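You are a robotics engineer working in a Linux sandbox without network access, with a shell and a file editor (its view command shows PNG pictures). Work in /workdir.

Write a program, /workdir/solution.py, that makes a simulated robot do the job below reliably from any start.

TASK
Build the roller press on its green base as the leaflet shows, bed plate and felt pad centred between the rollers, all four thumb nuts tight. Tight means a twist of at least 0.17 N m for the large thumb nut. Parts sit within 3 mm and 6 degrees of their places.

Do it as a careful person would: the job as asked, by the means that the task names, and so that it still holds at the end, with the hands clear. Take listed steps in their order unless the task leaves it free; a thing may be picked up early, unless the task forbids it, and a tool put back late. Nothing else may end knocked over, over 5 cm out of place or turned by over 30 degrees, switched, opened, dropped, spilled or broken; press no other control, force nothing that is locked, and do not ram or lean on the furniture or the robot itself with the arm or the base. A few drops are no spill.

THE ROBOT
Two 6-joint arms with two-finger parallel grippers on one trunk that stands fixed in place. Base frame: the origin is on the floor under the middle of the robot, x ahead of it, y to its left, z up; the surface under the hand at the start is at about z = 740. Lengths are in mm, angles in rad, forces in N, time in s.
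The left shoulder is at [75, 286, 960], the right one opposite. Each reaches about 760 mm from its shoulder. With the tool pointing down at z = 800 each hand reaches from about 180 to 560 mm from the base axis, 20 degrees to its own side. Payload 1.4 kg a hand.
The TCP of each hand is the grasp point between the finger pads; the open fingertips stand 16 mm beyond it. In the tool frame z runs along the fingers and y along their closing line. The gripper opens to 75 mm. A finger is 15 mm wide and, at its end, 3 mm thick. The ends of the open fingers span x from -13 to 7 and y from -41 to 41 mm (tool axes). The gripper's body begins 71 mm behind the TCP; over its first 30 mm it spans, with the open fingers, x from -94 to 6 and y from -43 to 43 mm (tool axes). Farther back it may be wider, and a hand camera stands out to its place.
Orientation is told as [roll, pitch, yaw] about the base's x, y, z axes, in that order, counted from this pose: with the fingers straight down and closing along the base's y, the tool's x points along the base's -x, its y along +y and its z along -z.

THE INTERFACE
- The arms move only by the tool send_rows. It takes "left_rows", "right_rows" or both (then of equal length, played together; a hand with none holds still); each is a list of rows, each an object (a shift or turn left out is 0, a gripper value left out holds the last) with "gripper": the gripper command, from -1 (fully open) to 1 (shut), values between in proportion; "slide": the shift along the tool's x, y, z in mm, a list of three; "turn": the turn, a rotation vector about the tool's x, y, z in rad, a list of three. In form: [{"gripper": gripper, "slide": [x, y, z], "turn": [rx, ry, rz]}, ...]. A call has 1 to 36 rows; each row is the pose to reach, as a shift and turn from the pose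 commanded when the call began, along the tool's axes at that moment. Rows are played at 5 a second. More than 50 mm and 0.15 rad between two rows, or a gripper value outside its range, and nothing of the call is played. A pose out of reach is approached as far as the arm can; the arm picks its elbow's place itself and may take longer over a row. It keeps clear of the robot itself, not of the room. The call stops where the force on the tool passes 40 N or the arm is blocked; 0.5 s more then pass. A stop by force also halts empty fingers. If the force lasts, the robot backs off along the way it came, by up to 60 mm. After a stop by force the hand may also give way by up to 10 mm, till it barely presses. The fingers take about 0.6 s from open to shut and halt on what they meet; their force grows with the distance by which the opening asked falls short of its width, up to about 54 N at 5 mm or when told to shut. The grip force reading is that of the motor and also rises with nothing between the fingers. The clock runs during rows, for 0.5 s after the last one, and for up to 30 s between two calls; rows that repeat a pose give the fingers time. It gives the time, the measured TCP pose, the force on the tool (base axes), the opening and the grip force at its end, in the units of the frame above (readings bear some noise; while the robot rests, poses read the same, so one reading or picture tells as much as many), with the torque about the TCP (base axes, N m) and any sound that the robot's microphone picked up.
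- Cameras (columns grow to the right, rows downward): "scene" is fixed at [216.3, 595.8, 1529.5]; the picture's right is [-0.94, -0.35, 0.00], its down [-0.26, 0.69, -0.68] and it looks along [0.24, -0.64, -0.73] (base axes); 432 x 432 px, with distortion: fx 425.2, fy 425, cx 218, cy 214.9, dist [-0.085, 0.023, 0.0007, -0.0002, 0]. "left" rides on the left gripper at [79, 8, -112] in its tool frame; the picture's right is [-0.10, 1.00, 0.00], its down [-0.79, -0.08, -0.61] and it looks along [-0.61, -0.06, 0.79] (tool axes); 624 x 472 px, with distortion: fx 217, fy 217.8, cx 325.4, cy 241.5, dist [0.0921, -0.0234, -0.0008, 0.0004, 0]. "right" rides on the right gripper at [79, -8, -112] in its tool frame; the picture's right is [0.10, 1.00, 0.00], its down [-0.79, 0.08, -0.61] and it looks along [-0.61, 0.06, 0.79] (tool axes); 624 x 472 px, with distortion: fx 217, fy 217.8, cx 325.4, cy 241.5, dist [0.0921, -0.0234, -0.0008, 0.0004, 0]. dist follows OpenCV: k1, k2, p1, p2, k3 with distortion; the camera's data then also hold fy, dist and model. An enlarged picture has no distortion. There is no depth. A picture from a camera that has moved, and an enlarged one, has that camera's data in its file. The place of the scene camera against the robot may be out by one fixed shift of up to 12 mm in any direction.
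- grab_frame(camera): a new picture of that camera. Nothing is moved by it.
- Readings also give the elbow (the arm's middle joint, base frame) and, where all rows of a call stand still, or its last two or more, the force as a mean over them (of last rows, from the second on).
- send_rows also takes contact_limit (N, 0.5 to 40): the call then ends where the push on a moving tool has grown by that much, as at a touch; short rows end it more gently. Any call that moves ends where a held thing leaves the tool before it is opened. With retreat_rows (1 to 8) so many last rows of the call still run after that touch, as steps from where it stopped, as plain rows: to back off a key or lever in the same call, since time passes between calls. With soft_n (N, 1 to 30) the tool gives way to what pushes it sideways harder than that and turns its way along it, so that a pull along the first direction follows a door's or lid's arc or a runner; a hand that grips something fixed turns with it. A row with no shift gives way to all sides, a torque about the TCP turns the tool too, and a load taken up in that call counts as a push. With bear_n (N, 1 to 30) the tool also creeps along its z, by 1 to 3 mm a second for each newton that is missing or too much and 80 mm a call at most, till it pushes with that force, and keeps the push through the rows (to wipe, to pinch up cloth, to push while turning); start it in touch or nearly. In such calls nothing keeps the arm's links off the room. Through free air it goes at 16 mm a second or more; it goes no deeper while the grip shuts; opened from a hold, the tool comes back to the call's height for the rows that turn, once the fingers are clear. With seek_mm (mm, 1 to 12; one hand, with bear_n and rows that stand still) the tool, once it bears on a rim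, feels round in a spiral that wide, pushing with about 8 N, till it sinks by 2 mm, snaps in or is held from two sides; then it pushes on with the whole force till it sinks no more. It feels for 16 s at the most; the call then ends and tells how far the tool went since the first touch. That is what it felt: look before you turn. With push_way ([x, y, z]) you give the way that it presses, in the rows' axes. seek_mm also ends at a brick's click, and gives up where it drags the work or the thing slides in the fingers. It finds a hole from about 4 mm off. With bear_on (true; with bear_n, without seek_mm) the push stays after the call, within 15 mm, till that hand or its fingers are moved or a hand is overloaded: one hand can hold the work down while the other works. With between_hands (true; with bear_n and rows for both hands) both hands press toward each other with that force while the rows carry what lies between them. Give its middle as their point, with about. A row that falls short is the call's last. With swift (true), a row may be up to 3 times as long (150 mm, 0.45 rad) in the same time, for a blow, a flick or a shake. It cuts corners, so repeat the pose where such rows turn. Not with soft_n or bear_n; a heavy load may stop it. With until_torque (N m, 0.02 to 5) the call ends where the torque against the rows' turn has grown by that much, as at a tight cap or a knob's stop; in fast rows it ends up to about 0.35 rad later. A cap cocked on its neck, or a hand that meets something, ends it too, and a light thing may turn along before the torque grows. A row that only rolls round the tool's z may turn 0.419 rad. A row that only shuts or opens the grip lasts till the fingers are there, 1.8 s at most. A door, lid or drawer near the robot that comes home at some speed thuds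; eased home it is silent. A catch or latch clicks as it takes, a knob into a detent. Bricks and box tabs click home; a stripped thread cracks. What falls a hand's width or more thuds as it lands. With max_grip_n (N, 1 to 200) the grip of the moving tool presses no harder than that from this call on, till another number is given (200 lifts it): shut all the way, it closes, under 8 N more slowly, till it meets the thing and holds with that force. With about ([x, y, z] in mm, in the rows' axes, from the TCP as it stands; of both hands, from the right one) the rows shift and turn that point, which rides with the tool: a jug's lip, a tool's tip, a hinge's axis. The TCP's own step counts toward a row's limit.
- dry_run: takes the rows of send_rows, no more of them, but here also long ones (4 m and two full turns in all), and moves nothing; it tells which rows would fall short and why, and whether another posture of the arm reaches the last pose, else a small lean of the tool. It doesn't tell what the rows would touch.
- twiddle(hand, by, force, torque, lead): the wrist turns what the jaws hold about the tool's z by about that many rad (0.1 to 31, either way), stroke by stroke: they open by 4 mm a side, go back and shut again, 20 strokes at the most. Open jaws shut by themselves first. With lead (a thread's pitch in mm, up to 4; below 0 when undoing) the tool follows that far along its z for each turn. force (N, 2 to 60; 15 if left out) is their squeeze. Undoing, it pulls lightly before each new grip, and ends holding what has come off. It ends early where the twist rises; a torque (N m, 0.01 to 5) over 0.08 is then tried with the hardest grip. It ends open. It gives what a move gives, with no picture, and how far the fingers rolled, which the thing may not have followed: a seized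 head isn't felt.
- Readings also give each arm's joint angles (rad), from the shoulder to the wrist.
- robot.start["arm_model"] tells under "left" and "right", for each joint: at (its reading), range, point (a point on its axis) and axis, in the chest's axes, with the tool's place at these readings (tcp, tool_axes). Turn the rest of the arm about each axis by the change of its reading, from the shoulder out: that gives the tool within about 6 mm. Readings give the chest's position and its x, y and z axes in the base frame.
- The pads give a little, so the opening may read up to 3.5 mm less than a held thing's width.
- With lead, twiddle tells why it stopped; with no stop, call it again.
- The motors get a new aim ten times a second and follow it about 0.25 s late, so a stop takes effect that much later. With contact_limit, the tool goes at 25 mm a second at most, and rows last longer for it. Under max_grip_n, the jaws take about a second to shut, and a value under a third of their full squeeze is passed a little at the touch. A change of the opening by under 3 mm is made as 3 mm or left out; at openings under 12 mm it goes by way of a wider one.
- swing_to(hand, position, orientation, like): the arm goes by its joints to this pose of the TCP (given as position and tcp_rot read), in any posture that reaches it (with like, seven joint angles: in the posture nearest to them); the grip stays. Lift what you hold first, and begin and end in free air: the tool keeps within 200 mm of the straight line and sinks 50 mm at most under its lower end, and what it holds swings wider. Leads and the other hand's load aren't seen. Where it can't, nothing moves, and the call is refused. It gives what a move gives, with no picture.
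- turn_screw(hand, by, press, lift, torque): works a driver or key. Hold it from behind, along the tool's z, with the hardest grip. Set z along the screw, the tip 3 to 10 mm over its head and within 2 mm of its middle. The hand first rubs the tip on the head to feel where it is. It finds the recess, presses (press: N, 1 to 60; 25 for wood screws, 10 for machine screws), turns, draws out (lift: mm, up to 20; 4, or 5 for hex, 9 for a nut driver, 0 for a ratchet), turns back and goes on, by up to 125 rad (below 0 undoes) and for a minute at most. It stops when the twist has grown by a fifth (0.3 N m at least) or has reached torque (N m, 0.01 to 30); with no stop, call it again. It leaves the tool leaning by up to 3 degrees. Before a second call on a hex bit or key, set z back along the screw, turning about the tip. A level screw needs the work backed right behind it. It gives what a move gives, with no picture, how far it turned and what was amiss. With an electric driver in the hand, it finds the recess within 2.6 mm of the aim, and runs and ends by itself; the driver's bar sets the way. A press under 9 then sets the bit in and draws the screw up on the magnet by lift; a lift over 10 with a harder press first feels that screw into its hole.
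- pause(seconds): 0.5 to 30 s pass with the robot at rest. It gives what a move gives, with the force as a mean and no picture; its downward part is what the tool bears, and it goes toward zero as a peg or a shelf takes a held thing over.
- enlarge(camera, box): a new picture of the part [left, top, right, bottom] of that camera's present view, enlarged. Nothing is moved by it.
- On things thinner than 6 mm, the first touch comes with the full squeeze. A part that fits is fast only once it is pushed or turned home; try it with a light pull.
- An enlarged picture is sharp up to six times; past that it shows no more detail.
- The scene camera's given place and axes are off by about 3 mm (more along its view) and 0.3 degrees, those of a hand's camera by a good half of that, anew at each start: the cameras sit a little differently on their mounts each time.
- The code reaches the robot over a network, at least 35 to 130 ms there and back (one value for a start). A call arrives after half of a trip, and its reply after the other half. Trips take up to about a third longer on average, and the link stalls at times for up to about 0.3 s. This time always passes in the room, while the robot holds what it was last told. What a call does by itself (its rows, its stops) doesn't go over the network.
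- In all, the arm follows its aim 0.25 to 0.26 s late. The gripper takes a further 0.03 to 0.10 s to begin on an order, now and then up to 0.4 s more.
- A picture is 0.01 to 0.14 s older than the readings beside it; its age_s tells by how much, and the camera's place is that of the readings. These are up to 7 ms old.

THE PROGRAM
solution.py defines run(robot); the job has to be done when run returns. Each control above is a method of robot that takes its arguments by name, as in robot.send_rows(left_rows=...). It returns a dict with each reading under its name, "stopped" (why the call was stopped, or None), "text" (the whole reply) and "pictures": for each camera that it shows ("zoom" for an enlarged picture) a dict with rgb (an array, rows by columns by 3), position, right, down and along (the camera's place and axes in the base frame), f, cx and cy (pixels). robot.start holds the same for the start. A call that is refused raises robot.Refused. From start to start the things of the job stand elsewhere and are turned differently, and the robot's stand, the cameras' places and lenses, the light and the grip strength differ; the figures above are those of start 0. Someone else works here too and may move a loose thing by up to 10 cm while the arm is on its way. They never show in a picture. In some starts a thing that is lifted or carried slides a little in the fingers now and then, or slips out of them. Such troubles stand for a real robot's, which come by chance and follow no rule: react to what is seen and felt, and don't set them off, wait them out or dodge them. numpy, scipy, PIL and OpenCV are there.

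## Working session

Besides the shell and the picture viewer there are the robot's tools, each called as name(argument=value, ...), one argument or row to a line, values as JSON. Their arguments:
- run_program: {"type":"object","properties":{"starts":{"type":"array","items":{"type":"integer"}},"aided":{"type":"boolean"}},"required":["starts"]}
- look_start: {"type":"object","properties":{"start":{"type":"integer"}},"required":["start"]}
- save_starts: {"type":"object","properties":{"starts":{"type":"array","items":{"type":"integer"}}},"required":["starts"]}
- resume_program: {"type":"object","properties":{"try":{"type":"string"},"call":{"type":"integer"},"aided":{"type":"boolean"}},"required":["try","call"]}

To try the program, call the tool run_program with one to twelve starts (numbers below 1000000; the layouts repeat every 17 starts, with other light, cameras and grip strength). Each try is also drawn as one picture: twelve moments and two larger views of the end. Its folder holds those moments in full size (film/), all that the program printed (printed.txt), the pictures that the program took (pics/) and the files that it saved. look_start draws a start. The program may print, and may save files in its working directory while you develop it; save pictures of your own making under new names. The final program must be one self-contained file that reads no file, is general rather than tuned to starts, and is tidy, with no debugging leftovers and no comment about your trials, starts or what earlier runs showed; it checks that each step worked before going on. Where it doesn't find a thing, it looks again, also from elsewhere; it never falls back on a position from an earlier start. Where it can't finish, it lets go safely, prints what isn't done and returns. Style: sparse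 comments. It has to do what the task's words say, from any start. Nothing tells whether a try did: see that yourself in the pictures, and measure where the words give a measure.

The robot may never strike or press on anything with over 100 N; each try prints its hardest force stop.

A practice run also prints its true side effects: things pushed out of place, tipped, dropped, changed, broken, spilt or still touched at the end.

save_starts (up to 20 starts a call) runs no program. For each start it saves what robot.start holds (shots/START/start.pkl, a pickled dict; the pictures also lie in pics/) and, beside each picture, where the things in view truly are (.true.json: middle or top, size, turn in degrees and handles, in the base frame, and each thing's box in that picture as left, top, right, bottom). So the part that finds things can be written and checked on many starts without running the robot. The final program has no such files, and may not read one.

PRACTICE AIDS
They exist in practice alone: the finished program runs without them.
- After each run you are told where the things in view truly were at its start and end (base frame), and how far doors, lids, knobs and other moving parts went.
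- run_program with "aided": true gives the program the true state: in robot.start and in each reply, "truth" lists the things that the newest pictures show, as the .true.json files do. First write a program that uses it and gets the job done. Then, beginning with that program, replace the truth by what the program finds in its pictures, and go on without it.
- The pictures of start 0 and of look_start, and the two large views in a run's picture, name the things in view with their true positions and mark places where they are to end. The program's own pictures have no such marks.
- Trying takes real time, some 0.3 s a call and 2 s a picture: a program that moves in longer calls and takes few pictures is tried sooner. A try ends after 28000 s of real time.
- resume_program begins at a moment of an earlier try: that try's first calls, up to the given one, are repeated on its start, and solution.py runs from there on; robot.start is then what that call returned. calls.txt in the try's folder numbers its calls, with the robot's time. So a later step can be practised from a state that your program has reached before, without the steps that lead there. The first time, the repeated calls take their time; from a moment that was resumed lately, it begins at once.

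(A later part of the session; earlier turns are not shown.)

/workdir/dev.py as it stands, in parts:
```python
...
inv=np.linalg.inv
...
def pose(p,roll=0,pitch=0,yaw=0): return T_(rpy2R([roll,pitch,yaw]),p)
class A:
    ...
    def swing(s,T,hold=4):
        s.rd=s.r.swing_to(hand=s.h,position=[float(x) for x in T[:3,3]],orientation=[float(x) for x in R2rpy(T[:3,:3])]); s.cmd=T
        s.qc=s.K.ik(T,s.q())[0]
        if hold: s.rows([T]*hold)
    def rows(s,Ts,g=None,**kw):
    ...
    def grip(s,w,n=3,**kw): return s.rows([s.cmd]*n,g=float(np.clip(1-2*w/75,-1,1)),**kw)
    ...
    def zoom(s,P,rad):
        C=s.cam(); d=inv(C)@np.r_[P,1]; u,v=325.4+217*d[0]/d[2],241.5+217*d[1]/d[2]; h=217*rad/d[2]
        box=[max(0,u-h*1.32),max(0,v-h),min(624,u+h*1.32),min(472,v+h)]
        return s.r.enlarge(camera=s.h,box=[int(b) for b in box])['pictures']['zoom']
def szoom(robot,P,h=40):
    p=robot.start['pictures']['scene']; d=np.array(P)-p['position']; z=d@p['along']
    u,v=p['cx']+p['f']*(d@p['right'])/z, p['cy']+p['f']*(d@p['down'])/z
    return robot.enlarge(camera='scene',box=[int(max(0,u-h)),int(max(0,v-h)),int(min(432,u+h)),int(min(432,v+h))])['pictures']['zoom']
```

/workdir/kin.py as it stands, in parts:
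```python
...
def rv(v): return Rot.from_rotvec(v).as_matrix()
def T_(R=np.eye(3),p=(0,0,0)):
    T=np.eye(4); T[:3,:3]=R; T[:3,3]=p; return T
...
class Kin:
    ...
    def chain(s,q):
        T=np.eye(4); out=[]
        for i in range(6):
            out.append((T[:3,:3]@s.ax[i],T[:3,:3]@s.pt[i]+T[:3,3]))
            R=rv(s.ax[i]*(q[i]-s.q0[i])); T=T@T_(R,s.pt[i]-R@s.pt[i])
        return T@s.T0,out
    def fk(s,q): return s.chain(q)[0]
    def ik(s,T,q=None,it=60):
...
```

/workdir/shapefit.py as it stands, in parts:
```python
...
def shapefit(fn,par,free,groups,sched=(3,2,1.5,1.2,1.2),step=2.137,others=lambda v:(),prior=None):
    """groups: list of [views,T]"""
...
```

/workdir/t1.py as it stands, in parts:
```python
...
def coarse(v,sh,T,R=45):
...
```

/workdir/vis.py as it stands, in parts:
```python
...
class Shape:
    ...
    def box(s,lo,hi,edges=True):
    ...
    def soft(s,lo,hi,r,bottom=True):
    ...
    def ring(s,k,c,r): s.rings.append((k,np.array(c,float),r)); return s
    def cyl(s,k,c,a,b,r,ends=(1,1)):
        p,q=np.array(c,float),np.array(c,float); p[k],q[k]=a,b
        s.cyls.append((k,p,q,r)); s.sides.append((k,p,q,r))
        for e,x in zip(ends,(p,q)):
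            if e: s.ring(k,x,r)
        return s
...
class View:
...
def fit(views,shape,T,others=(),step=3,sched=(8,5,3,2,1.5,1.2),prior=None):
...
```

View /workdir/tmp/m.png

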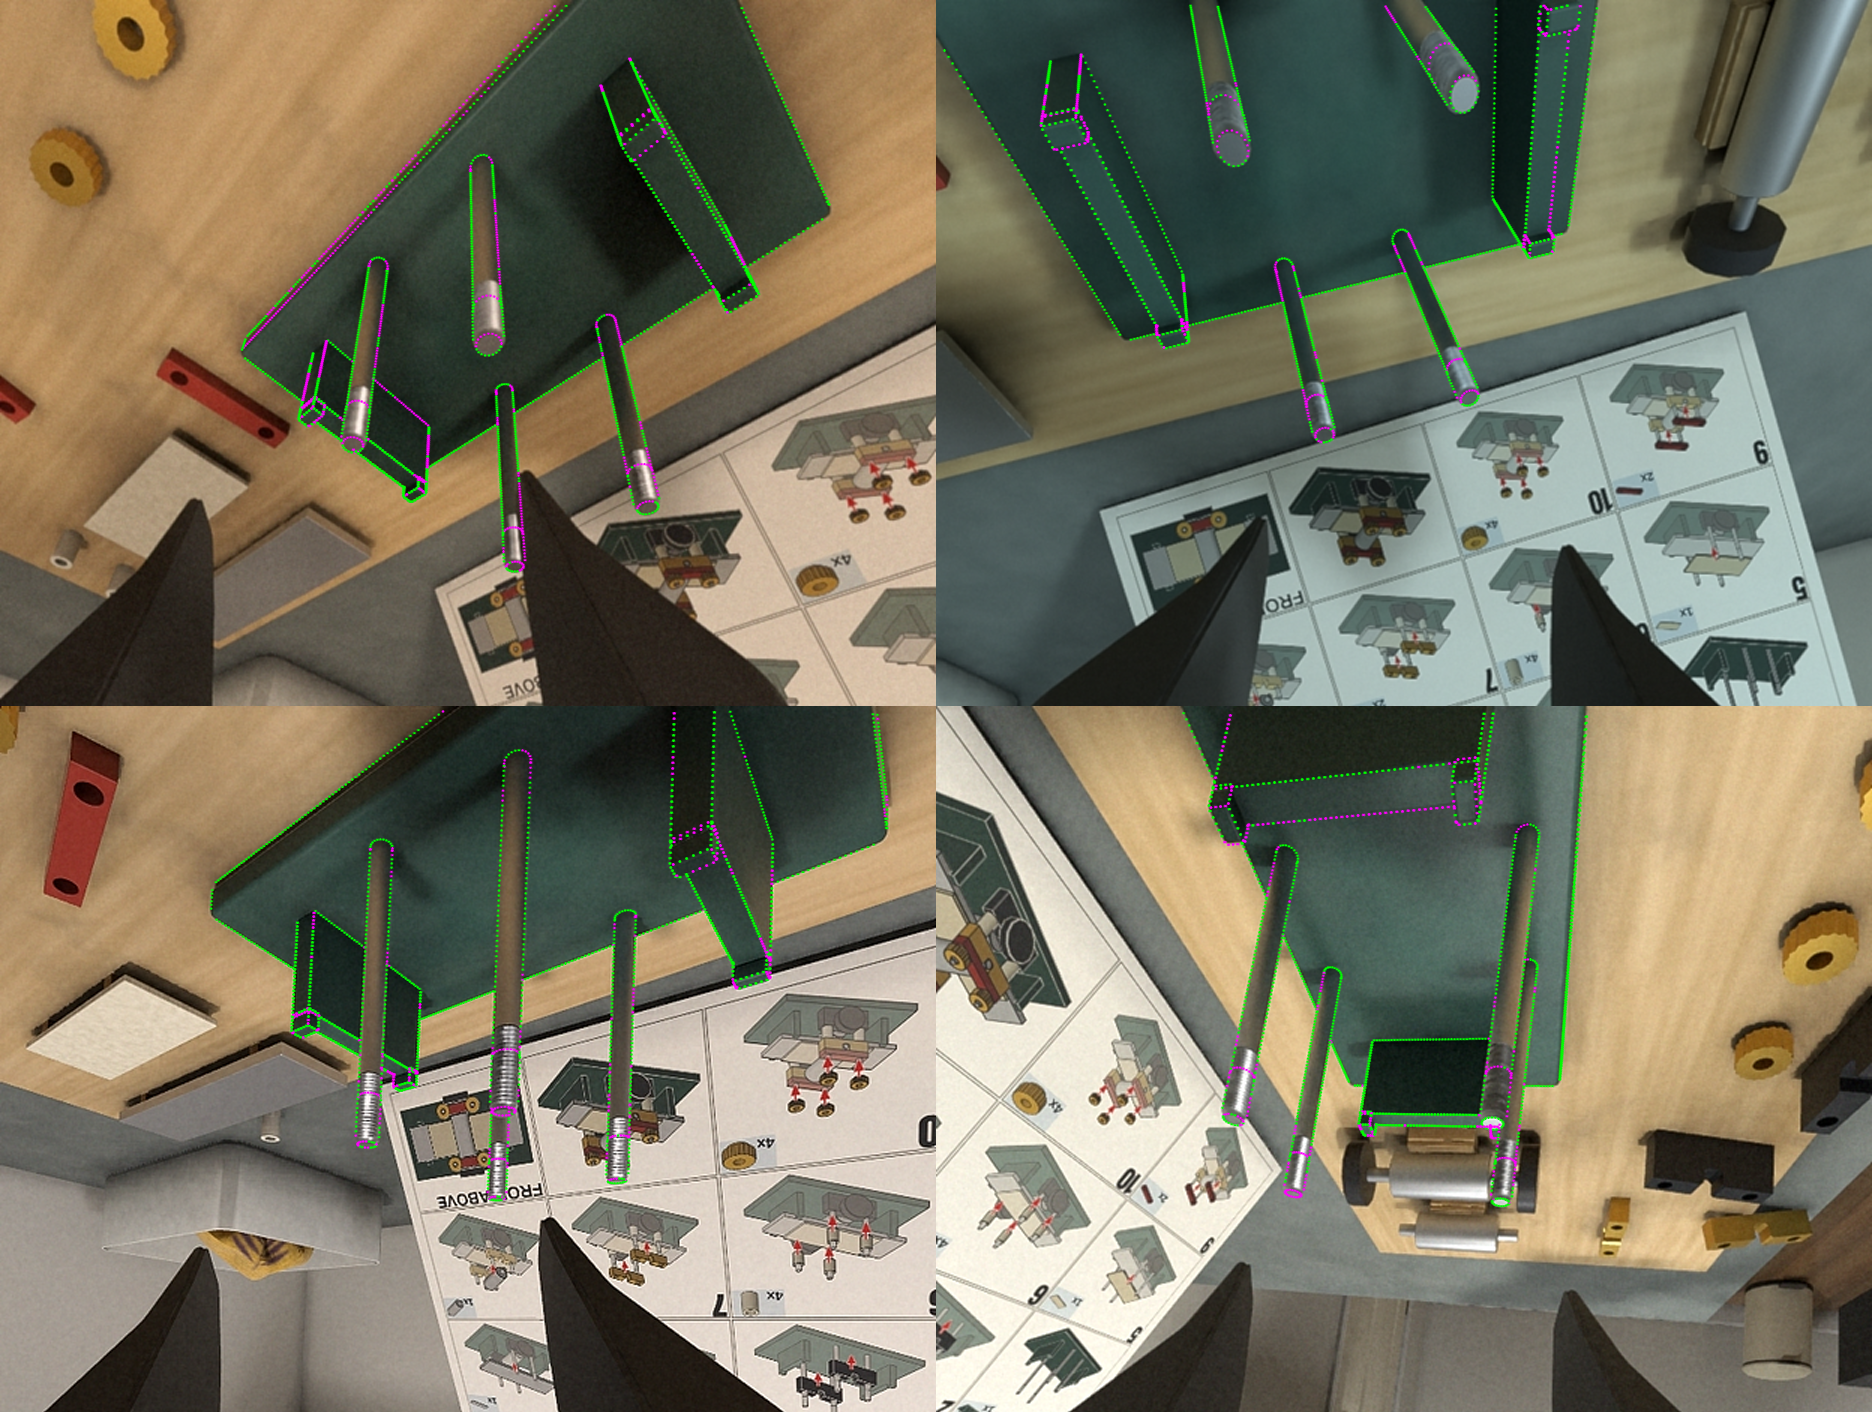

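```bash
cd /workdir; cat > t3.py <<'EOF'
from t1 import *
from shapefit import *
def base3(t=12,sx=26,sy=42,r=3.8,top=118,wx=72,wt=4.8,wy=34.7,wz=52.4,lz=58.3,ly=29.2,ch=117,rt=3.2,fr=2.5,ty=96,r2=3.93,L=105,W=58):
    s=Shape().soft([-L,-W,0],[L,W,t],fr,False)
    for a in (1,-1):
        s.box([a*wx-wt,-wy,t],[a*wx+wt,wy,wz])
        for b in (1,-1):
            s.box([a*wx-wt,min(b*ly,b*wy),wz],[a*wx+wt,max(b*ly,b*wy),lz])
            s.cyl(2,[a*sx,b*sy,0],t,ty,r,ends=(1,1));s.cyl(2,[a*sx,b*sy,0],ty,ch,r2,ends=(0,0)); s.ring(2,[a*sx,b*sy,top],rt)
    return s
if __name__=='__main__':
    import inspect
    par={k:v.default for k,v in inspect.signature(base3).parameters.items()}
    TB=T_(rv([0,0,-np.pi/2]),[455,90,749]); sh=base3(); groups=[]; meta=[]
    for run in ('11','5'):
        st,data=pickle.load(open(f'runs/005_start{run}/data.pkl','rb'))
        for k,d in enumerate(data[:-1]):
            v=View(d['pic']); sc,T=coarse(v,sh,TB); T,q,H=fit([v],sh,T); groups.append([[v],T]); v._maps={}; meta.append((run,k,q))
    print([round(m[2],2) for m in meta])
    good=[g for g,m in zip(groups,meta) if m[2]>0.55]
    par=shapefit(base3,par,[k for k in par if k not in('sx','t','ch')],good,sched=(3,2,1.5,1.2))
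    out=[]
    for g,m in zip(groups,meta):
        T,q,H=fit(g[0],base3(**par),g[1]); out.append((m[0],m[1],q,TB@inv(T)@g[0][0].T,g[0][0].T))
    pickle.dump(out,open('tmp/poses.pkl','wb'))
EOF
time python3 t3.py
cat > t4.py <<'EOF'
from dev import *
from scipy.optimize import least_squares
out=pickle.load(open('tmp/poses.pkl','rb'))
for run in ('11','5'):
  st,data=pickle.load(open(f'runs/005_start{run}/data.pkl','rb'))
  for h in ('left','right'):
    K=Kin(st,h); rows=[(data[k],C,C0) for r,k,q,C,C0 in out if r==run and data[k]['h']==h and q>0.55]
    print(run,h,len(rows))
    for d,C,C0 in rows:
        X=inv(d['T'])@C0; Tt=C@inv(X); q0=K.ik(d['T'],d['q'])[0]; q1=K.ik(Tt,q0)[0]
        print('  q',np.round(q0,2),'dq',np.round(q1-q0,3),'dp',np.round(Tt[:3,3]-d['T'][:3,3],1),'rot tool',np.round(np.degrees(Rot.from_matrix(d['T'][:3,:3].T@Tt[:3,:3]).as_rotvec()),1),'lag',np.round(q0-d['qc'],3))
EOF
python3 t4.py
```

```text
[0.7, 0.44, 0.68, 0.6, 0.66, 0.65, 0.64, 0.68, 0.67, 0.51, 0.64, 0.59, 0.56, 0.67, 0.62, 0.7, 0.69, 0.42, 0.63, 0.63, 0.69, 0.67, 0.2, 0.19, 0.24, 0.21, 0.75, 0.2, 0.26, 0.16, 0.51, 0.53, 0.78, 0.79, 0.27, 0.24, 0.2, 0.32, 0.69, 0.75, 0.27, 0.79, 0.35, 0.23, 0.75, 0.59, 0.74, 0.62, 0.7, 0.73, 0.72, 0.71, 0.74, 0.76, 0.72, 0.63, 0.62, 0.72, 0.67, 0.71, 0.74, 0.72, 0.75, 0.69, 0.7, 0.7, 0.75, 0.69, 0.73, 0.67, 0.72, 0.74, 0.72, 0.67, 0.66, 0.65, 0.65, 0.69, 0.75, 0.73, 0.66, 0.66, 0.7, 0.74, 0.63, 0.71, 0.71, 0.75]
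0.659 {'sy': 42.0, 'r': 3.8, 'top': 116.37, 'wx': 71.96, 'wt': 4.79, 'wy': 34.61, 'wz': 52.29, 'lz': 58.18, 'ly': 29.42, 'rt': 2.88, 'fr': 2.8, 'ty': 93.95, 'r2': 3.91, 'L': 104.82, 'W': 57.87}
0.706 {'sy': 42.0, 'r': 3.8, 'top': 116.37, 'wx': 71.93, 'wt': 4.79, 'wy': 34.6, 'wz': 52.26, 'lz': 58.15, 'ly': 29.37, 'rt': 2.88, 'fr': 2.8, 'ty': 92.19, 'r2': 3.92, 'L': 104.77, 'W': 57.83}
0.71 {'sy': 42.01, 'r': 3.8, 'top': 116.37, 'wx': 71.93, 'wt': 4.79, 'wy': 34.59, 'wz': 52.25, 'lz': 58.15, 'ly': 29.32, 'rt': 2.88, 'fr': 2.79, 'ty': 92.13, 'r2': 3.92, 'L': 104.76, 'W': 57.82}
0.709 {'sy': 42.01, 'r': 3.8, 'top': 116.37, 'wx': 71.93, 'wt': 4.79, 'wy': 34.59, 'wz': 52.24, 'lz': 58.15, 'ly': 29.28, 'rt': 2.88, 'fr': 2.79, 'ty': 92.11, 'r2': 3.92, 'L': 104.75, 'W': 57.82}
11 left 22
  q [0.26 0.36 1.6  0.78 1.38 0.11] dq [-0.018 -0.015  0.029 -0.014 -0.036  0.094] dp [-4.5 -1.5  0.2] rot tool [ 1.7  0.1 -6.3] lag [ 0.002 -0.021  0.024  0.004  0.007  0.011]
  q [ 0.77  0.38  1.59  0.79  1.78 -0.07] dq [-0.018 -0.028  0.054 -0.032 -0.038  0.097] dp [-6.8  2.4 -5.6] rot tool [ 1.8 -0.2 -6.5] lag [-0.004 -0.017 -0.008  0.006 -0.014  0.007]
  q [ 0.42  0.59  1.27  1.07  1.23 -0.59] dq [-0.019 -0.024  0.047 -0.023 -0.034  0.093] dp [-7.4  2.3 -0.5] rot tool [ 1.3 -1.2 -6.3] lag [ 0.005 -0.025  0.024 -0.015  0.01   0.011]
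  q [ 0.53  0.46  1.47  0.95  1.43 -0.27] dq [-0.023 -0.025  0.05  -0.027 -0.037  0.091] dp [-6.4  3.  -2.5] rot tool [ 1.7 -0.7 -6.5] lag [-0.006  0.025 -0.009  0.007 -0.004 -0.006]
  q [ 0.39  0.65  1.1   1.2   1.38 -0.02] dq [-0.015 -0.024  0.049 -0.027 -0.031  0.095] dp [-4.8 -1.  -0.7] rot tool [ 1.6 -0.2 -6.2] lag [ 0.005 -0.021  0.019 -0.009  0.011 -0.008]
  q [ 0.65 -0.16  2.35  0.22  2.01  0.49] dq [-0.022 -0.02   0.034 -0.023 -0.044  0.09 ] dp [-3.2 -1.2 -4.1] rot tool [ 1.5  0.8 -6.2] lag [-0.008  0.017 -0.01   0.008 -0.013 -0.013]
  q [ 0.49 -0.24  2.42  0.11  1.59  0.02] dq [-0.022 -0.021  0.03  -0.012 -0.046  0.093] dp [-6.8 -1.2 -2.6] rot tool [ 1.7 -0.1 -6.1] lag [ 0.005  0.014 -0.012  0.014  0.006  0.008]
  q [ 0.4   0.33  1.56  0.95  1.25 -1.11] dq [-0.024 -0.019  0.036 -0.015 -0.038  0.088] dp [-7.7  4.6 -2.6] rot tool [ 0.6 -1.7 -6.3] lag [ 0.007 -0.017  0.015 -0.007  0.009  0.008]
  q [ 0.05  0.32  1.75  0.84  0.77 -1.17] dq [-0.026 -0.002  0.01   0.01  -0.036  0.078] dp [-6.4  3.7  1.4] rot tool [ 0.4 -1.7 -6.2] lag [ 0.005 -0.016 -0.003 -0.002  0.016  0.011]
  q [ 0.31  0.55  1.26  1.11  1.09 -0.95] dq [-0.027 -0.021  0.043 -0.017 -0.037  0.087] dp [-6.7  6.  -0.7] rot tool [ 0.7 -1.7 -6.5] lag [-0.005 -0.023  0.023 -0.015 -0.013 -0.009]
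  q [ 0.44 -0.16  2.41  0.08  1.37  0.03] dq [-0.029 -0.019  0.029 -0.011 -0.047  0.09 ] dp [-6.5  1.3 -0.9] rot tool [ 1.5 -0.2 -6.3] lag [-0.007  0.016 -0.011  0.011 -0.009 -0.011]
  q [0.51 0.34 1.59 0.84 1.71 0.93] dq [-0.018 -0.019  0.037 -0.023 -0.035  0.097] dp [-1.  -0.4 -1.1] rot tool [ 1.1  1.3 -6.5] lag [-0.008 -0.015  0.013 -0.006 -0.01  -0.006]
  q [0.67 0.73 1.   1.33 1.8  0.03] dq [-0.017 -0.039  0.081 -0.049 -0.035  0.101] dp [-6.   1.2 -6.1] rot tool [ 1.9 -0.  -6.8] lag [-0.007 -0.027  0.025 -0.013 -0.011  0.007]
  q [ 0.49  0.18  1.84  0.56  1.66 -0.23] dq [-0.019 -0.022  0.041 -0.024 -0.044  0.092] dp [-7.1 -0.1 -4.7] rot tool [ 1.8 -0.6 -6.2] lag [ 0.007  0.024 -0.016  0.017  0.007  0.013]
  q [ 0.52  0.44  1.38  1.    1.55 -0.42] dq [-0.022 -0.029  0.055 -0.031 -0.035  0.096] dp [-6.7  3.4 -3.8] rot tool [ 1.3 -0.9 -6.7] lag [-0.009 -0.024  0.024 -0.016  0.004  0.008]
  q [0.68 0.29 1.64 0.8  1.89 0.86] dq [-0.018 -0.017  0.038 -0.024 -0.038  0.095] dp [-1.7 -0.5 -3.7] rot tool [ 1.   1.4 -6.4] lag [-0.007  0.022 -0.011  0.009 -0.009 -0.009]
  q [0.87 0.29 1.88 0.55 2.34 0.86] dq [-0.015 -0.014  0.043 -0.037 -0.035  0.094] dp [-1.1 -0.  -8.3] rot tool [ 0.9  1.4 -6.3] lag [-0.007  0.019 -0.006  0.004 -0.017  0.003]
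  q [ 0.65  0.13  1.95  0.62  1.53 -0.64] dq [-0.021 -0.024  0.042 -0.02  -0.04   0.09 ] dp [-8.8  3.5 -4.5] rot tool [ 1.4 -1.2 -6.2] lag [ 0.009  0.024 -0.014 -0.007  0.014  0.016]
  q [ 0.44  0.16  1.87  0.73  1.31 -0.97] dq [-0.026 -0.019  0.035 -0.016 -0.041  0.086] dp [-7.8  4.  -3.2] rot tool [ 0.8 -1.7 -6.3] lag [ 0.008 -0.018  0.019 -0.015  0.014  0.014]
  q [0.49 0.16 1.82 0.65 1.4  0.04] dq [-0.024 -0.025  0.042 -0.02  -0.041  0.091] dp [-6.3  1.9 -0.9] rot tool [ 1.7 -0.3 -6.3] lag [-0.007 -0.007  0.013  0.013 -0.01  -0.009]
  q [ 0.43  0.56  1.32  0.91  1.36 -0.67] dq [-0.019 -0.023  0.047 -0.024 -0.036  0.094] dp [-7.9  2.6 -2.6] rot tool [ 1.3 -1.2 -6.4] lag [ 0.009 -0.024  0.023 -0.015  0.012  0.01 ]
  q [ 0.43  0.64  1.2   1.14  1.28 -0.61] dq [-0.019 -0.026  0.052 -0.026 -0.034  0.091] dp [-7.3  2.5 -1.1] rot tool [ 1.3 -1.2 -6.2] lag [ 0.005 -0.024  0.02  -0.008  0.012 -0.007]
11 right 9
  q [0.76 0.54 1.33 0.73 1.79 0.75] dq [ 0.047 -0.074  0.109 -0.133  0.029 -0.016] dp [-10.6  15.4  11.4] rot tool [-3.9 -4.5 -1.8] lag [-0.007 -0.024  0.026 -0.02  -0.016 -0.011]
  q [0.89 0.76 0.94 0.98 1.83 0.52] dq [ 0.049 -0.086  0.148 -0.155  0.029 -0.012] dp [-12.7  17.6   7.9] rot tool [-2.6 -5.2 -1.6] lag [-0.004 -0.022  0.016 -0.008 -0.013 -0.01 ]
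  q [0.8  0.53 1.31 0.77 1.58 0.09] dq [ 0.057 -0.081  0.122 -0.147  0.036 -0.013] dp [-12.8  17.7   9.6] rot tool [-0.2 -6.1 -3.3] lag [ 0.005  0.027 -0.014  0.014  0.01   0.008]
  q [0.91 0.57 1.39 0.54 2.07 0.38] dq [ 0.052 -0.056  0.088 -0.117  0.034 -0.014] dp [-14.   16.2  11.2] rot tool [-1.9 -5.  -0.4] lag [-0.006 -0.024 -0.007  0.008 -0.018 -0.012]
  q [ 0.62  0.68  1.07  0.95  1.33 -0.18] dq [ 0.037 -0.109  0.182 -0.191  0.021 -0.021] dp [-5.5 13.6  6.7] rot tool [ 1.4 -6.  -4.5] lag [ 0.002 -0.021  0.018 -0.016  0.013  0.012]
  q [ 0.7   0.67  1.13  0.79  1.38 -0.03] dq [ 0.045 -0.102  0.167 -0.179  0.03  -0.019] dp [-10.3  15.    9.9] rot tool [ 0.5 -6.  -4.3] lag [ 0.003 -0.029  0.034 -0.026  0.014  0.012]
  q [0.84 0.89 0.8  0.99 1.74 0.84] dq [ 0.03  -0.077  0.142 -0.16   0.019 -0.025] dp [-4.  15.1  7.4] rot tool [-4.  -3.9 -1.9] lag [-0.004 -0.011 -0.007  0.005 -0.006 -0.008]
  q [0.84 0.44 1.71 0.3  1.9  0.34] dq [ 0.054 -0.058  0.082 -0.116  0.04  -0.016] dp [-12.8  15.2  13.3] rot tool [-1.7 -5.5 -1.3] lag [-0.008  0.025 -0.009  0.008 -0.015  0.006]
  q [ 0.49  0.64  1.34  0.69  0.94 -0.79] dq [ 0.032 -0.11   0.178 -0.194  0.017 -0.021] dp [-8.1 10.5  9.5] rot tool [ 3.6 -3.4 -6.7] lag [ 0.002  0.03  -0.015  0.015  0.015  0.01 ]
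5 left 22
  q [0.27 0.36 1.6  0.79 1.39 0.11] dq [-0.002 -0.044  0.057 -0.05  -0.043 -0.069] dp [-4.1 -2.1  3.4] rot tool [ 2.6 -1.9  4.2] lag [ 0.006 -0.019  0.019  0.006  0.017  0.013]
  q [ 0.77  0.38  1.6   0.79  1.78 -0.07] dq [ 0.007 -0.032  0.053 -0.049 -0.041 -0.063] dp [-5.9 -4.  -1.8] rot tool [ 2.3 -1.9  3.7] lag [-0.002 -0.017  0.008 -0.004 -0.015  0.007]
  q [ 0.42  0.61  1.25  1.08  1.23 -0.59] dq [-0.006 -0.05   0.08  -0.068 -0.046 -0.068] dp [-1.7 -2.2  1.4] rot tool [ 0.8 -3.2  4.4] lag [-0.    -0.015  0.011 -0.009  0.011  0.011]
  q [ 0.53  0.46  1.46  0.96  1.42 -0.28] dq [-0.003 -0.04   0.064 -0.058 -0.044 -0.067] dp [-2.5 -2.1 -0.1] rot tool [ 1.7 -2.6  4. ] lag [-0.007  0.027 -0.016  0.012 -0.012 -0.016]
  q [ 0.39  0.65  1.1   1.2   1.38 -0.02] dq [-0.002 -0.056  0.091 -0.075 -0.044 -0.068] dp [-2.9 -2.4  1. ] rot tool [ 2.4 -2.4  4.3] lag [ 0.006 -0.02   0.017 -0.009  0.015 -0.007]
  q [ 0.65 -0.17  2.35  0.23  2.01  0.49] dq [ 0.017 -0.032  0.032 -0.024 -0.027 -0.064] dp [-7.4 -3.9  0.5] rot tool [ 2.6 -0.4  3.7] lag [-0.006  0.01  -0.009  0.017 -0.017 -0.01 ]
  q [ 0.49 -0.24  2.42  0.11  1.59  0.02] dq [ 0.014 -0.047  0.04  -0.026 -0.029 -0.069] dp [-7.4 -3.2  3.4] rot tool [ 2.2 -1.9  4.5] lag [ 0.003  0.011 -0.011  0.014  0.009  0.012]
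  q [ 0.4   0.33  1.56  0.95  1.25 -1.1 ] dq [-0.007 -0.046  0.065 -0.054 -0.049 -0.073] dp [-2.5 -3.3  2.2] rot tool [-0.7 -3.3  4.5] lag [ 0.002 -0.021  0.022 -0.014  0.011  0.011]
  q [ 0.04  0.33  1.73  0.87  0.77 -1.18] dq [-0.019 -0.042  0.056 -0.044 -0.055 -0.085] dp [-0.9  0.2  5.7] rot tool [-0.8 -3.4  5.4] lag [-0.    -0.005 -0.018  0.021  0.013  0.004]
  q [ 0.31  0.55  1.25  1.11  1.08 -0.95] dq [-0.015 -0.051  0.079 -0.064 -0.051 -0.076] dp [-0.3 -0.   2.9] rot tool [-0.3 -3.5  4.6] lag [-0.003 -0.019  0.021 -0.014 -0.016 -0.009]
  q [ 0.44 -0.16  2.4   0.09  1.36  0.02] dq [ 0.003 -0.047  0.044 -0.032 -0.036 -0.073] dp [-6.8 -0.8  3.9] rot tool [ 2.1 -2.   4.7] lag [-0.006  0.015 -0.015  0.018 -0.017 -0.015]
  q [0.52 0.33 1.6  0.83 1.71 0.92] dq [ 0.002 -0.031  0.043 -0.043 -0.039 -0.065] dp [-5.5 -3.2  1.6] rot tool [2.8 0.6 3.6] lag [-0.003 -0.017  0.02  -0.016 -0.01  -0.011]
  q [0.67 0.74 0.96 1.35 1.8  0.04] dq [ 0.    -0.044  0.084 -0.069 -0.047 -0.059] dp [-3.8 -3.5 -3.9] rot tool [ 2.7 -1.6  3. ] lag [-0.002 -0.01  -0.006  0.007 -0.012  0.016]
  q [ 0.49  0.18  1.85  0.56  1.66 -0.23] dq [ 0.005 -0.041  0.054 -0.045 -0.04  -0.069] dp [-5.4 -3.6  1.2] rot tool [ 1.9 -2.4  4.1] lag [ 0.006  0.019 -0.012  0.015  0.013  0.013]
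  q [ 0.52  0.45  1.37  1.01  1.55 -0.42] dq [-0.004 -0.052  0.082 -0.069 -0.043 -0.066] dp [-3.3 -1.5 -0.6] rot tool [ 1.2 -3.   3.6] lag [-0.006 -0.019  0.019 -0.012  0.011  0.013]
  q [0.68 0.28 1.65 0.8  1.89 0.86] dq [ 0.007 -0.022  0.035 -0.036 -0.036 -0.063] dp [-6.4 -4.1 -0.9] rot tool [2.5 0.7 3.6] lag [-0.005  0.018 -0.006  0.01  -0.011 -0.01 ]
  q [0.87 0.27 1.87 0.57 2.34 0.85] dq [ 0.013 -0.009  0.025 -0.025 -0.031 -0.053] dp [-7.5 -4.  -5.1] rot tool [2.  1.  3.2] lag [-0.003  0.01  -0.016  0.019 -0.016 -0.002]
  q [ 0.4   0.19  2.01  0.29  1.3  -0.5 ] dq [-0.004 -0.042  0.058 -0.049 -0.045 -0.074] dp [-5.1 -1.3  3.5] rot tool [ 1.1 -2.9  4.7] lag [ 0.003  0.023 -0.013  0.016  0.011  0.011]
  q [ 0.12  0.23  1.77  0.85  0.85 -0.97] dq [-0.016 -0.046  0.058 -0.046 -0.053 -0.08 ] dp [-1.9 -0.5  5.1] rot tool [-0.2 -3.4  5.3] lag [ 0.003 -0.02   0.023 -0.015  0.017  0.01 ]
  q [ 0.63  0.13  1.95  0.64  1.5  -0.67] dq [ 0.    -0.037  0.048 -0.042 -0.042 -0.067] dp [-4.  -3.3  0.8] rot tool [ 0.7 -2.9  4. ] lag [-0.005  0.02  -0.014  0.012 -0.011 -0.01 ]
  q [ 0.43  0.15  1.87  0.73  1.31 -0.97] dq [-0.005 -0.045  0.056 -0.047 -0.047 -0.072] dp [-3.4 -3.4  2.6] rot tool [-0.3 -3.2  4.5] lag [ 0.004 -0.021  0.027 -0.023  0.017  0.016]
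  q [0.48 0.16 1.83 0.64 1.4  0.04] dq [-0.001 -0.042  0.052 -0.046 -0.04  -0.07 ] dp [-4.7 -1.   2.6] rot tool [ 2.3 -2.   4.4] lag [-0.006 -0.006  0.019  0.011 -0.016 -0.014]
5 right 22
  q [ 0.73  0.54  1.28  0.77  1.42 -0.62] dq [ 0.011 -0.016  0.039 -0.027  0.034  0.019] dp [-2.7 -2.  -3.2] rot tool [1.4 0.8 0.5] lag [-0.006 -0.018  0.009  0.017  0.014  0.007]
  q [ 0.8   1.02  0.52  1.23  1.41 -0.33] dq [ 0.012 -0.039  0.09  -0.056  0.038  0.02 ] dp [-1.7 -0.4 -3.7] rot tool [1.9 0.4 0.5] lag [-0.008 -0.032  0.036 -0.023  0.012 -0.005]
  q [ 0.75  0.59  1.36  0.71  1.46 -0.42] dq [ 0.018 -0.007  0.027 -0.022  0.033  0.02 ] dp [-4.6  1.7 -4. ] rot tool [1.3 0.5 0.2] lag [ 0.004  0.03  -0.011  0.013 -0.01   0.006]
  q [ 0.77  0.55  1.45  0.62  1.37 -0.27] dq [ 0.012 -0.007  0.027 -0.022  0.037  0.018] dp [-2.  -1.2 -4.1] rot tool [1.7 0.4 0.4] lag [-0.008  0.035 -0.025  0.023  0.011 -0.01 ]
  q [ 0.93  0.29  2.   -0.02  1.79  0.34] dq [ 0.016  0.004  0.011 -0.014  0.035  0.014] dp [-2.2  0.6 -3. ] rot tool [ 1.2 -0.6  0.3] lag [-0.008  0.019 -0.003  0.006 -0.018 -0.01 ]
  q [ 0.64  0.42  1.58  0.49  1.16 -0.56] dq [ 0.016 -0.015  0.034 -0.026  0.034  0.018] dp [-4.5  0.1 -3.7] rot tool [1.2 0.7 0.2] lag [ 0.006 -0.026  0.032 -0.028  0.015  0.011]
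  q [0.76 0.55 1.32 0.73 1.8  0.75] dq [ 0.013 -0.003  0.015 -0.017  0.032  0.018] dp [-0.9  1.9 -1.7] rot tool [ 0.7 -1.3  0.5] lag [-0.006 -0.021  0.018 -0.014 -0.01  -0.009]
  q [ 0.82  0.44  1.66  0.38  1.68 -0.11] dq [ 0.013 -0.004  0.024 -0.022  0.035  0.018] dp [-2.6 -0.7 -3.5] rot tool [ 1.6 -0.   0.5] lag [-0.008  0.03  -0.018  0.02   0.013  0.008]
  q [0.94 0.76 0.94 0.94 1.98 0.8 ] dq [ 0.013  0.001  0.011 -0.013  0.033  0.019] dp [-1.2  2.5 -2.1] rot tool [ 0.8 -1.3  0.5] lag [-0.004 -0.024  0.016 -0.012 -0.015 -0.009]
  q [ 0.66  0.45  1.66  0.37  1.22 -0.3 ] dq [ 0.018 -0.007  0.023 -0.018  0.037  0.019] dp [-4.2  1.2 -4. ] rot tool [1.4 0.6 0.3] lag [ 0.006  0.031 -0.016  0.017  0.014  0.007]
  q [0.89 0.76 0.93 0.98 1.83 0.52] dq [ 0.013 -0.002  0.015 -0.015  0.032  0.02 ] dp [-1.4  2.2 -2.4] rot tool [ 1.1 -1.   0.5] lag [-0.005 -0.025  0.02  -0.014 -0.016 -0.011]
  q [0.81 0.53 1.31 0.76 1.58 0.1 ] dq [ 0.02  -0.003  0.018 -0.015  0.037  0.021] dp [-4.   2.7 -3.2] rot tool [ 1.5 -0.2  0.2] lag [ 0.011  0.023 -0.008  0.009  0.016  0.012]
  q [0.91 0.57 1.38 0.55 2.07 0.38] dq [ 0.012  0.002  0.011 -0.013  0.031  0.017] dp [-1.7  1.4 -1.7] rot tool [ 1.1 -0.8  0.5] lag [-0.007 -0.026 -0.007  0.01  -0.019 -0.012]
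  q [ 0.63  0.68  1.06  0.96  1.33 -0.19] dq [ 0.017 -0.019  0.042 -0.032  0.034  0.021] dp [-3.9  2.1 -3. ] rot tool [ 1.6 -0.   0.2] lag [ 0.008 -0.019  0.014 -0.011  0.014  0.007]
  q [0.72 1.03 0.42 1.34 1.69 0.98] dq [ 0.012 -0.02   0.05  -0.035  0.031  0.02 ] dp [ 0.2  2.4 -2.2] rot tool [ 0.5 -1.5  0.5] lag [-0.007 -0.021  0.009 -0.009 -0.014 -0.008]
  q [0.97 0.96 0.69 1.33 2.18 1.36] dq [ 0.014  0.011  0.    -0.008  0.033  0.024] dp [ 0.   3.5 -3.2] rot tool [ 0.  -1.8  0.6] lag [-0.005  0.023  0.004 -0.003 -0.019 -0.011]
  q [0.92 0.51 1.57 0.4  1.76 0.11] dq [ 0.019  0.003  0.013 -0.014  0.035  0.018] dp [-4.2  2.3 -3.5] rot tool [ 1.3 -0.3  0.2] lag [ 0.008  0.03  -0.018  0.02   0.013  0.006]
  q [ 0.7   0.67  1.12  0.8   1.38 -0.03] dq [ 0.018 -0.011  0.026 -0.02   0.037  0.02 ] dp [-3.7  2.5 -2.5] rot tool [ 1.6 -0.1  0.3] lag [ 0.005 -0.028  0.027 -0.019  0.011  0.007]
  q [0.83 0.89 0.8  0.98 1.74 0.84] dq [ 0.012 -0.002  0.016 -0.016  0.033  0.018] dp [-0.6  2.  -2.6] rot tool [ 0.9 -1.3  0.5] lag [-0.008 -0.019  0.01  -0.011 -0.011 -0.007]
  q [0.84 0.44 1.71 0.3  1.9  0.35] dq [ 0.013  0.003  0.011 -0.015  0.032  0.018] dp [-1.7  1.3 -2.7] rot tool [ 1.2 -0.7  0.5] lag [-0.009  0.024 -0.009  0.014 -0.017  0.007]
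  q [0.91 0.62 1.21 0.85 1.85 0.33] dq [ 0.015 -0.001  0.015 -0.015  0.035  0.023] dp [-1.7  1.8 -2.3] rot tool [ 1.5 -0.8  0.6] lag [-0.004 -0.023  0.018 -0.012  0.015  0.008]
  q [ 0.49  0.63  1.35  0.68  0.95 -0.79] dq [ 0.014 -0.011  0.032 -0.023  0.032  0.018] dp [-4.1  0.5 -5.1] rot tool [0.8 1.2 0.4] lag [ 0.006  0.019 -0.007  0.01   0.021  0.01 ]
real	0m29.161s
user	0m27.974s
sys	0m1.319s
```

```bash
cd /workdir; cat > t4.py <<'EOF'
from dev import *
from scipy.optimize import least_squares
out=pickle.load(open('tmp/poses.pkl','rb'))
def grav(K,q):
    F,ch=K.chain(q); pts=[(2,(ch[1][1]+ch[2][1])/2,1.2),(3,(ch[2][1]+ch[3][1])/2,1.0),(4,ch[4][1],0.45),(5,ch[5][1],0.4),(6,F[:3,3]+F[:3,:3]@[-35,0,-90],0.7)]
    return np.array([sum(np.cross(c-p,[0,0,-9.81e-3*m])@a for n,c,m in pts if n>i) for i,(a,p) in enumerate(ch)])
def E(x): return T_(rv(x[3:6]),x[:3])
for run in ('11','5'):
  st,data=pickle.load(open(f'runs/005_start{run}/data.pkl','rb'))
  for h in ('left','right'):
    K=Kin(st,h); rows=[(data[k],C,C0) for r,k,q,C,C0 in out if r==run and data[k]['h']==h and q>0.55]
    if len(rows)<15: continue
    X=inv(rows[0][0]['T'])@rows[0][2]
    Q=[K.ik(C0@inv(X),d['q'])[0] for d,C,C0 in rows]; G=[grav(K,q) for q in Q]; S=[np.sign(d['qc']-q) for (d,_,_),q in zip(rows,Q)]
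    for name,mask in (('off+cam+world',[1,0,0,1,1,0]),('+sag',[1,1,0,1,1,0]),('+sag+backlash',[1,1,1,1,1,0]),('+sag+bl+scale',[1,1,1,1,1,1])):
        sig=np.concatenate([np.full(6,.06),np.full(6,.01),np.full(6,.005),[3,3,3,.01,.01,.01],[5,5,5,.02,.02,.02],np.full(6,.01)])*np.repeat(mask,6)
        def res(z):
            x=z*sig; r=[]
            for (d,C,C0),q,g,s in zip(rows,Q,G,S):
                M=E(x[24:30])@K.fk(q+x[:6]+x[6:12]*g+x[12:18]*s+x[30:]*(q-np.mean(Q,0)))@X@E(x[18:24])
                B=np.array([455,90,830,1.]); r.append(np.r_[(M@inv(C)@B-B)[:3],Rot.from_matrix(M[:3,:3]@C[:3,:3].T).as_rotvec()*200])
            return np.r_[np.ravel(r)/0.4,z]
        z=least_squares(res,np.zeros(36),method='lm').x; r=res(z)[:-36].reshape(-1,6)*.4; x=z*sig
        print(run,h,name,'rms mm',np.sqrt((r[:,:3]**2).mean(0)),'deg',np.degrees(np.sqrt((r[:,3:]**2).mean(0))/200))
        if 'back' in name: print('   off',x[:6],'\n   sag',x[6:12]*1000,'\n   bl',x[12:18]*1000,'\n   cam',x[18:24],'\n   world',x[24:30])
EOF
python3 t4.py
```

```text
11 left off+cam+world rms mm [0.539 0.884 0.352] deg [0.087 0.075 0.139]
11 left +sag rms mm [0.488 0.819 0.294] deg [0.076 0.076 0.144]
11 left +sag+backlash rms mm [0.203 0.166 0.199] deg [0.052 0.059 0.043]
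   off [-0.023  0.002  0.001 -0.008 -0.038  0.106] 
   sag [ 0.     0.804  0.905  3.028 15.303 -0.335] 
   bl [-3.173 -0.982 -0.437 -0.375 -1.575 -1.268] 
   cam [-1.301 -1.761 -0.986 -0.003  0.001 -0.001] 
   world [ 5.8    8.898 -2.31   0.001 -0.011 -0.016]
11 left +sag+bl+scale rms mm [0.203 0.164 0.192] deg [0.049 0.057 0.042]
5 left off+cam+world rms mm [0.449 0.748 0.262] deg [0.07  0.094 0.106]
5 left +sag rms mm [0.418 0.696 0.207] deg [0.063 0.093 0.109]
5 left +sag+backlash rms mm [0.294 0.551 0.171] deg [0.05  0.08  0.088]
   off [-0.024  0.004  0.014 -0.04  -0.059 -0.075] 
   sag [ 0.     0.575 -0.961  4.312  7.392  1.327] 
   bl [-1.373 -0.515 -0.17  -0.411 -0.093 -0.928] 
   cam [-1.735 -0.239 -1.627 -0.004 -0.003  0.003] 
   world [ 3.349  6.163 -2.635  0.005 -0.014 -0.007]
5 left +sag+bl+scale rms mm [0.288 0.547 0.171] deg [0.047 0.075 0.085]
5 right off+cam+world rms mm [0.877 0.976 0.566] deg [0.082 0.105 0.116]
5 right +sag rms mm [0.899 0.951 0.463] deg [0.079 0.103 0.12 ]
5 right +sag+backlash rms mm [0.232 0.202 0.167] deg [0.049 0.06  0.035]
   off [-0.01   0.006 -0.003 -0.01   0.025  0.017] 
   sag [ 0.     0.479  0.665  4.052  8.651 -0.446] 
   bl [-3.04  -1.431 -0.692 -0.709 -1.641 -1.044] 
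   cam [ 1.896 -0.113 -0.831 -0.001  0.002 -0.001] 
   world [ 3.767  0.37  -2.747  0.001 -0.011  0.017]
5 right +sag+bl+scale rms mm [0.231 0.201 0.157] deg [0.049 0.059 0.034]
```

```bash
cd /workdir; cat > solution.py <<'EOF'
import sys,time; sys.path.insert(0,'/workdir')
from dev import *
def run(robot):
    arms={h:A(robot,h) for h in ('left','right')}
    a,b=arms['left'],arms['right']
    b.swing(pose([250,-450,1000]))
    a.swing(pose([430,150,930],0,-0.3,-0.5))
    q0=a.qc.copy(); sc=np.array([.5,1,1,1,1,1])*0.004
    for k in list(range(1,16))+list(range(14,-12,-1))+list(range(-10,2)):
        a.rows([a.K.fk(q0+k*sc)]*3)
        print(k,np.round((a.K.ik(a.T(),a.q())[0]-q0)*1000,1),np.round((a.q()-q0)*1000),np.round(a.K.fk(a.q())[:3,3]-a.T()[:3,3],1),a.rd['left_mean force'] if 'left_mean force' in a.rd else '')
    print('step')
    for d in (0.06,-0.06):
        for k in range(4):
            a.rows([a.K.fk(q0+d)]); print(a.rd['clock'],np.round((a.q()-q0-d)*1000))
    data=[]
    for yaw,pitch,g in [(0,0,75),(-0.8,0,75),(-1.57,0,75),(-2.3,0,75),(0.8,0,75),(0,-0.8,75),(-1.57,-0.8,75),(-1.57,0,14),(0,0,14)]:
        a.swing(pose([330,80,900],0,pitch,yaw)); a.grip(g)
        if not data: b.swing(pose([380,-130,900],0,-0.9,1.57))
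        P=(a.T()@[-20,0,-70,1])[:3]
        data.append(dict(T=a.T(),q=a.q(),g=g,s=szoom(robot,P,60),r=b.zoom(P,130),l=robot.enlarge(camera='left',box=[120,160,530,470])['pictures']['zoom']))
    pickle.dump((robot.start,data),open('data.pkl','wb'))
EOF
```

```text
(no output)
```

run_program(
  starts=[6],
  aided=true,
)

```text
start 6: the program crashed; ended at 69 s after 58 calls; force stops 0; side effects: none; picture: runs/006_start6/film.png
truly, at the start (base frame, mm): green press base middle [455.0, 140.0, 808.0], turned -90.0 degrees; black saddle middle [217.0, 198.0, 747.0], turned 92.0 degrees; brass saddle middle [295.0, 430.0, 759.0], turned -90.0 degrees; red bar middle [302.0, -67.0, 754.0], turned -104.0 degrees; black saddle middle [347.0, 320.0, 765.0], turned -90.0 degrees; brass saddle middle [358.0, 467.0, 759.0], turned 127.0 degrees; red bar middle [590.0, -6.0, 745.0], turned -69.0 degrees; drive roller middle [470.0, 326.0, 773.0], turned -90.0 degrees; press bed plate middle [520.0, -125.0, 761.0], turned -90.0 degrees; hard felt pad middle [428.0, -100.0, 759.0], turned -90.0 degrees; plain steel roller middle [470.0, 419.0, 773.0], turned -90.0 degrees; white spacer middle [272.0, -280.0, 747.0], turned -174.0 degrees; white spacer middle [378.0, -188.0, 761.0], turned -152.0 degrees; white spacer middle [316.0, -207.0, 761.0], turned 6.0 degrees; white spacer middle [341.0, -112.0, 761.0], turned -124.0 degrees; large thumb nut middle [305.0, 227.0, 756.0], turned -90.0 degrees
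truly, at the end (base frame, mm): green press base middle [455.0, 140.0, 808.0], turned -90.0 degrees; black saddle middle [217.0, 198.0, 747.0], turned 92.0 degrees; brass saddle middle [295.0, 430.0, 759.0], turned -90.0 degrees; red bar middle [302.0, -67.0, 754.0], turned -104.0 degrees; black saddle middle [347.0, 320.0, 765.0], turned -90.0 degrees; brass saddle middle [358.0, 467.0, 759.0], turned 127.0 degrees; red bar middle [590.0, -6.0, 745.0], turned -69.0 degrees; drive roller middle [470.0, 326.0, 773.0], turned -90.0 degrees; press bed plate middle [520.0, -125.0, 761.0], turned -90.0 degrees; hard felt pad middle [428.0, -100.0, 759.0], turned -90.0 degrees; plain steel roller middle [470.0, 419.0, 773.0], turned -90.0 degrees; white spacer middle [272.0, -280.0, 747.0], turned -174.0 degrees; white spacer middle [378.0, -188.0, 761.0], turned -152.0 degrees; white spacer middle [316.0, -207.0, 761.0], turned 6.0 degrees; white spacer middle [341.0, -112.0, 761.0], turned -124.0 degrees; large thumb nut middle [305.0, 227.0, 756.0], turned -90.0 degrees
 -0.3] [0.73, -1.29, -1.79]
-9 [ -9.7  -5.4 -25.3 -22.8 -22.1 -27.8] [ -9.  -8. -23. -24. -23. -28.] [-0.5 -0.2  0.2] [-0.13, -0.88, -2.54]
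-10 [-12.9 -15.1 -23.7 -35.2 -27.6 -33.4] [-13. -15. -25. -34. -28. -33.] [0.  0.  0.1] [0.6, -1.14, -1.77]
-11 [-14.5 -14.5 -31.7 -34.4 -31.6 -35.4] [-15. -15. -30. -34. -32. -35.] [-0.5  0.4 -0.5] [-0.17, -0.23, -2.25]
-10 [-15.6 -16.8 -31.  -35.7 -31.7 -34.4] [-15. -16. -32. -36. -32. -35.] [ 0.2 -0.3 -0.2] [2.38, -1.84, -0.54]
-9 [-14.7 -16.5 -30.9 -35.1 -31.9 -35.4] [-15. -16. -30. -34. -32. -35.] [-0.5  0.4 -0.7] [2.5, -1.01, -0.5]
-8 [-14.9 -16.6 -30.  -35.9 -32.  -35.6] [-15. -16. -30. -34. -32. -35.] [-0.5  0.3 -0.5] [1.99, -1.29, -0.44]
-7 [-13.3 -15.1 -31.7 -33.9 -31.1 -34.3] [-13. -16. -30. -34. -30. -33.] [-0.4  0.3 -0.3] [2.28, -1.12, 0.4]
-6 [-11.  -16.  -29.5 -35.4 -29.1 -34. ] [-11. -16. -30. -34. -30. -33.] [-0.3 -0.  -0.1] [3.26, -1.4, 1.39]
-5 [-11.3 -14.8 -22.2 -35.2 -26.6 -26.3] [-11. -16. -22. -36. -26. -26.] [0.1 0.  0.3] [2.86, -0.9, 0.76]
-4 [ -8.9 -14.1 -16.3 -30.9 -24.9 -26.6] [ -9. -15. -15. -33. -25. -26.] [ 0.1  0.  -0.1] [2.73, -0.55, 0.83]
-3 [ -9.  -13.8 -15.6 -17.2 -21.8 -18.9] [ -8. -15. -15. -19. -21. -19.] [ 0.2 -0.2  0.1] [0.51, 0.16, 0.0]
-2 [ -8.3 -14.6 -10.2 -19.  -20.5 -16.5] [ -8. -15. -11. -19. -21. -17.] [ 0.1 -0.1  0.2] [2.05, 0.12, 1.32]
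-1 [ -7.5 -14.3  -9.7 -18.5 -15.  -13. ] [ -8. -15. -11. -17. -16. -14.] [0.  0.2 0.4] [0.96, 0.04, 1.2]
0 [ -6.9 -13.9  -7.7 -14.1 -12.7  -9. ] [ -8. -15.  -8. -13. -12. -10.] [0.  0.7 0.3] [0.33, 0.33, 1.05]
1 [ -5.2 -12.8  -0.8  -6.5  -9.3  -5.2] [ -4. -15.  -1.  -8.  -9.  -5.] [ 0.2 -0.5  0.8] [-0.08, 0.84, 0.93]
step
Traceback (most recent call last):
  File "solution.py", line 15, in run
    a.rows([a.K.fk(q0+d)]); print(a.rd['clock'],np.round((a.q()-q0-d)*1000))
    ~~~~~~^^^^^^^^^^^^^^^^
  File "/workdir/dev.py", line 24, in rows
    s.rd=s.r.send_rows(**{s.h+'_rows':rows},**kw); s.cmd=Ts[-1]; s.qc=s.K.ik(s.cmd,s.q())[0]
         ~~~~~~~~~~~~~^^^^^^^^^^^^^^^^^^^^^^^^^^^
Refused: row 1 steps farther than a row can; nothing moved
```

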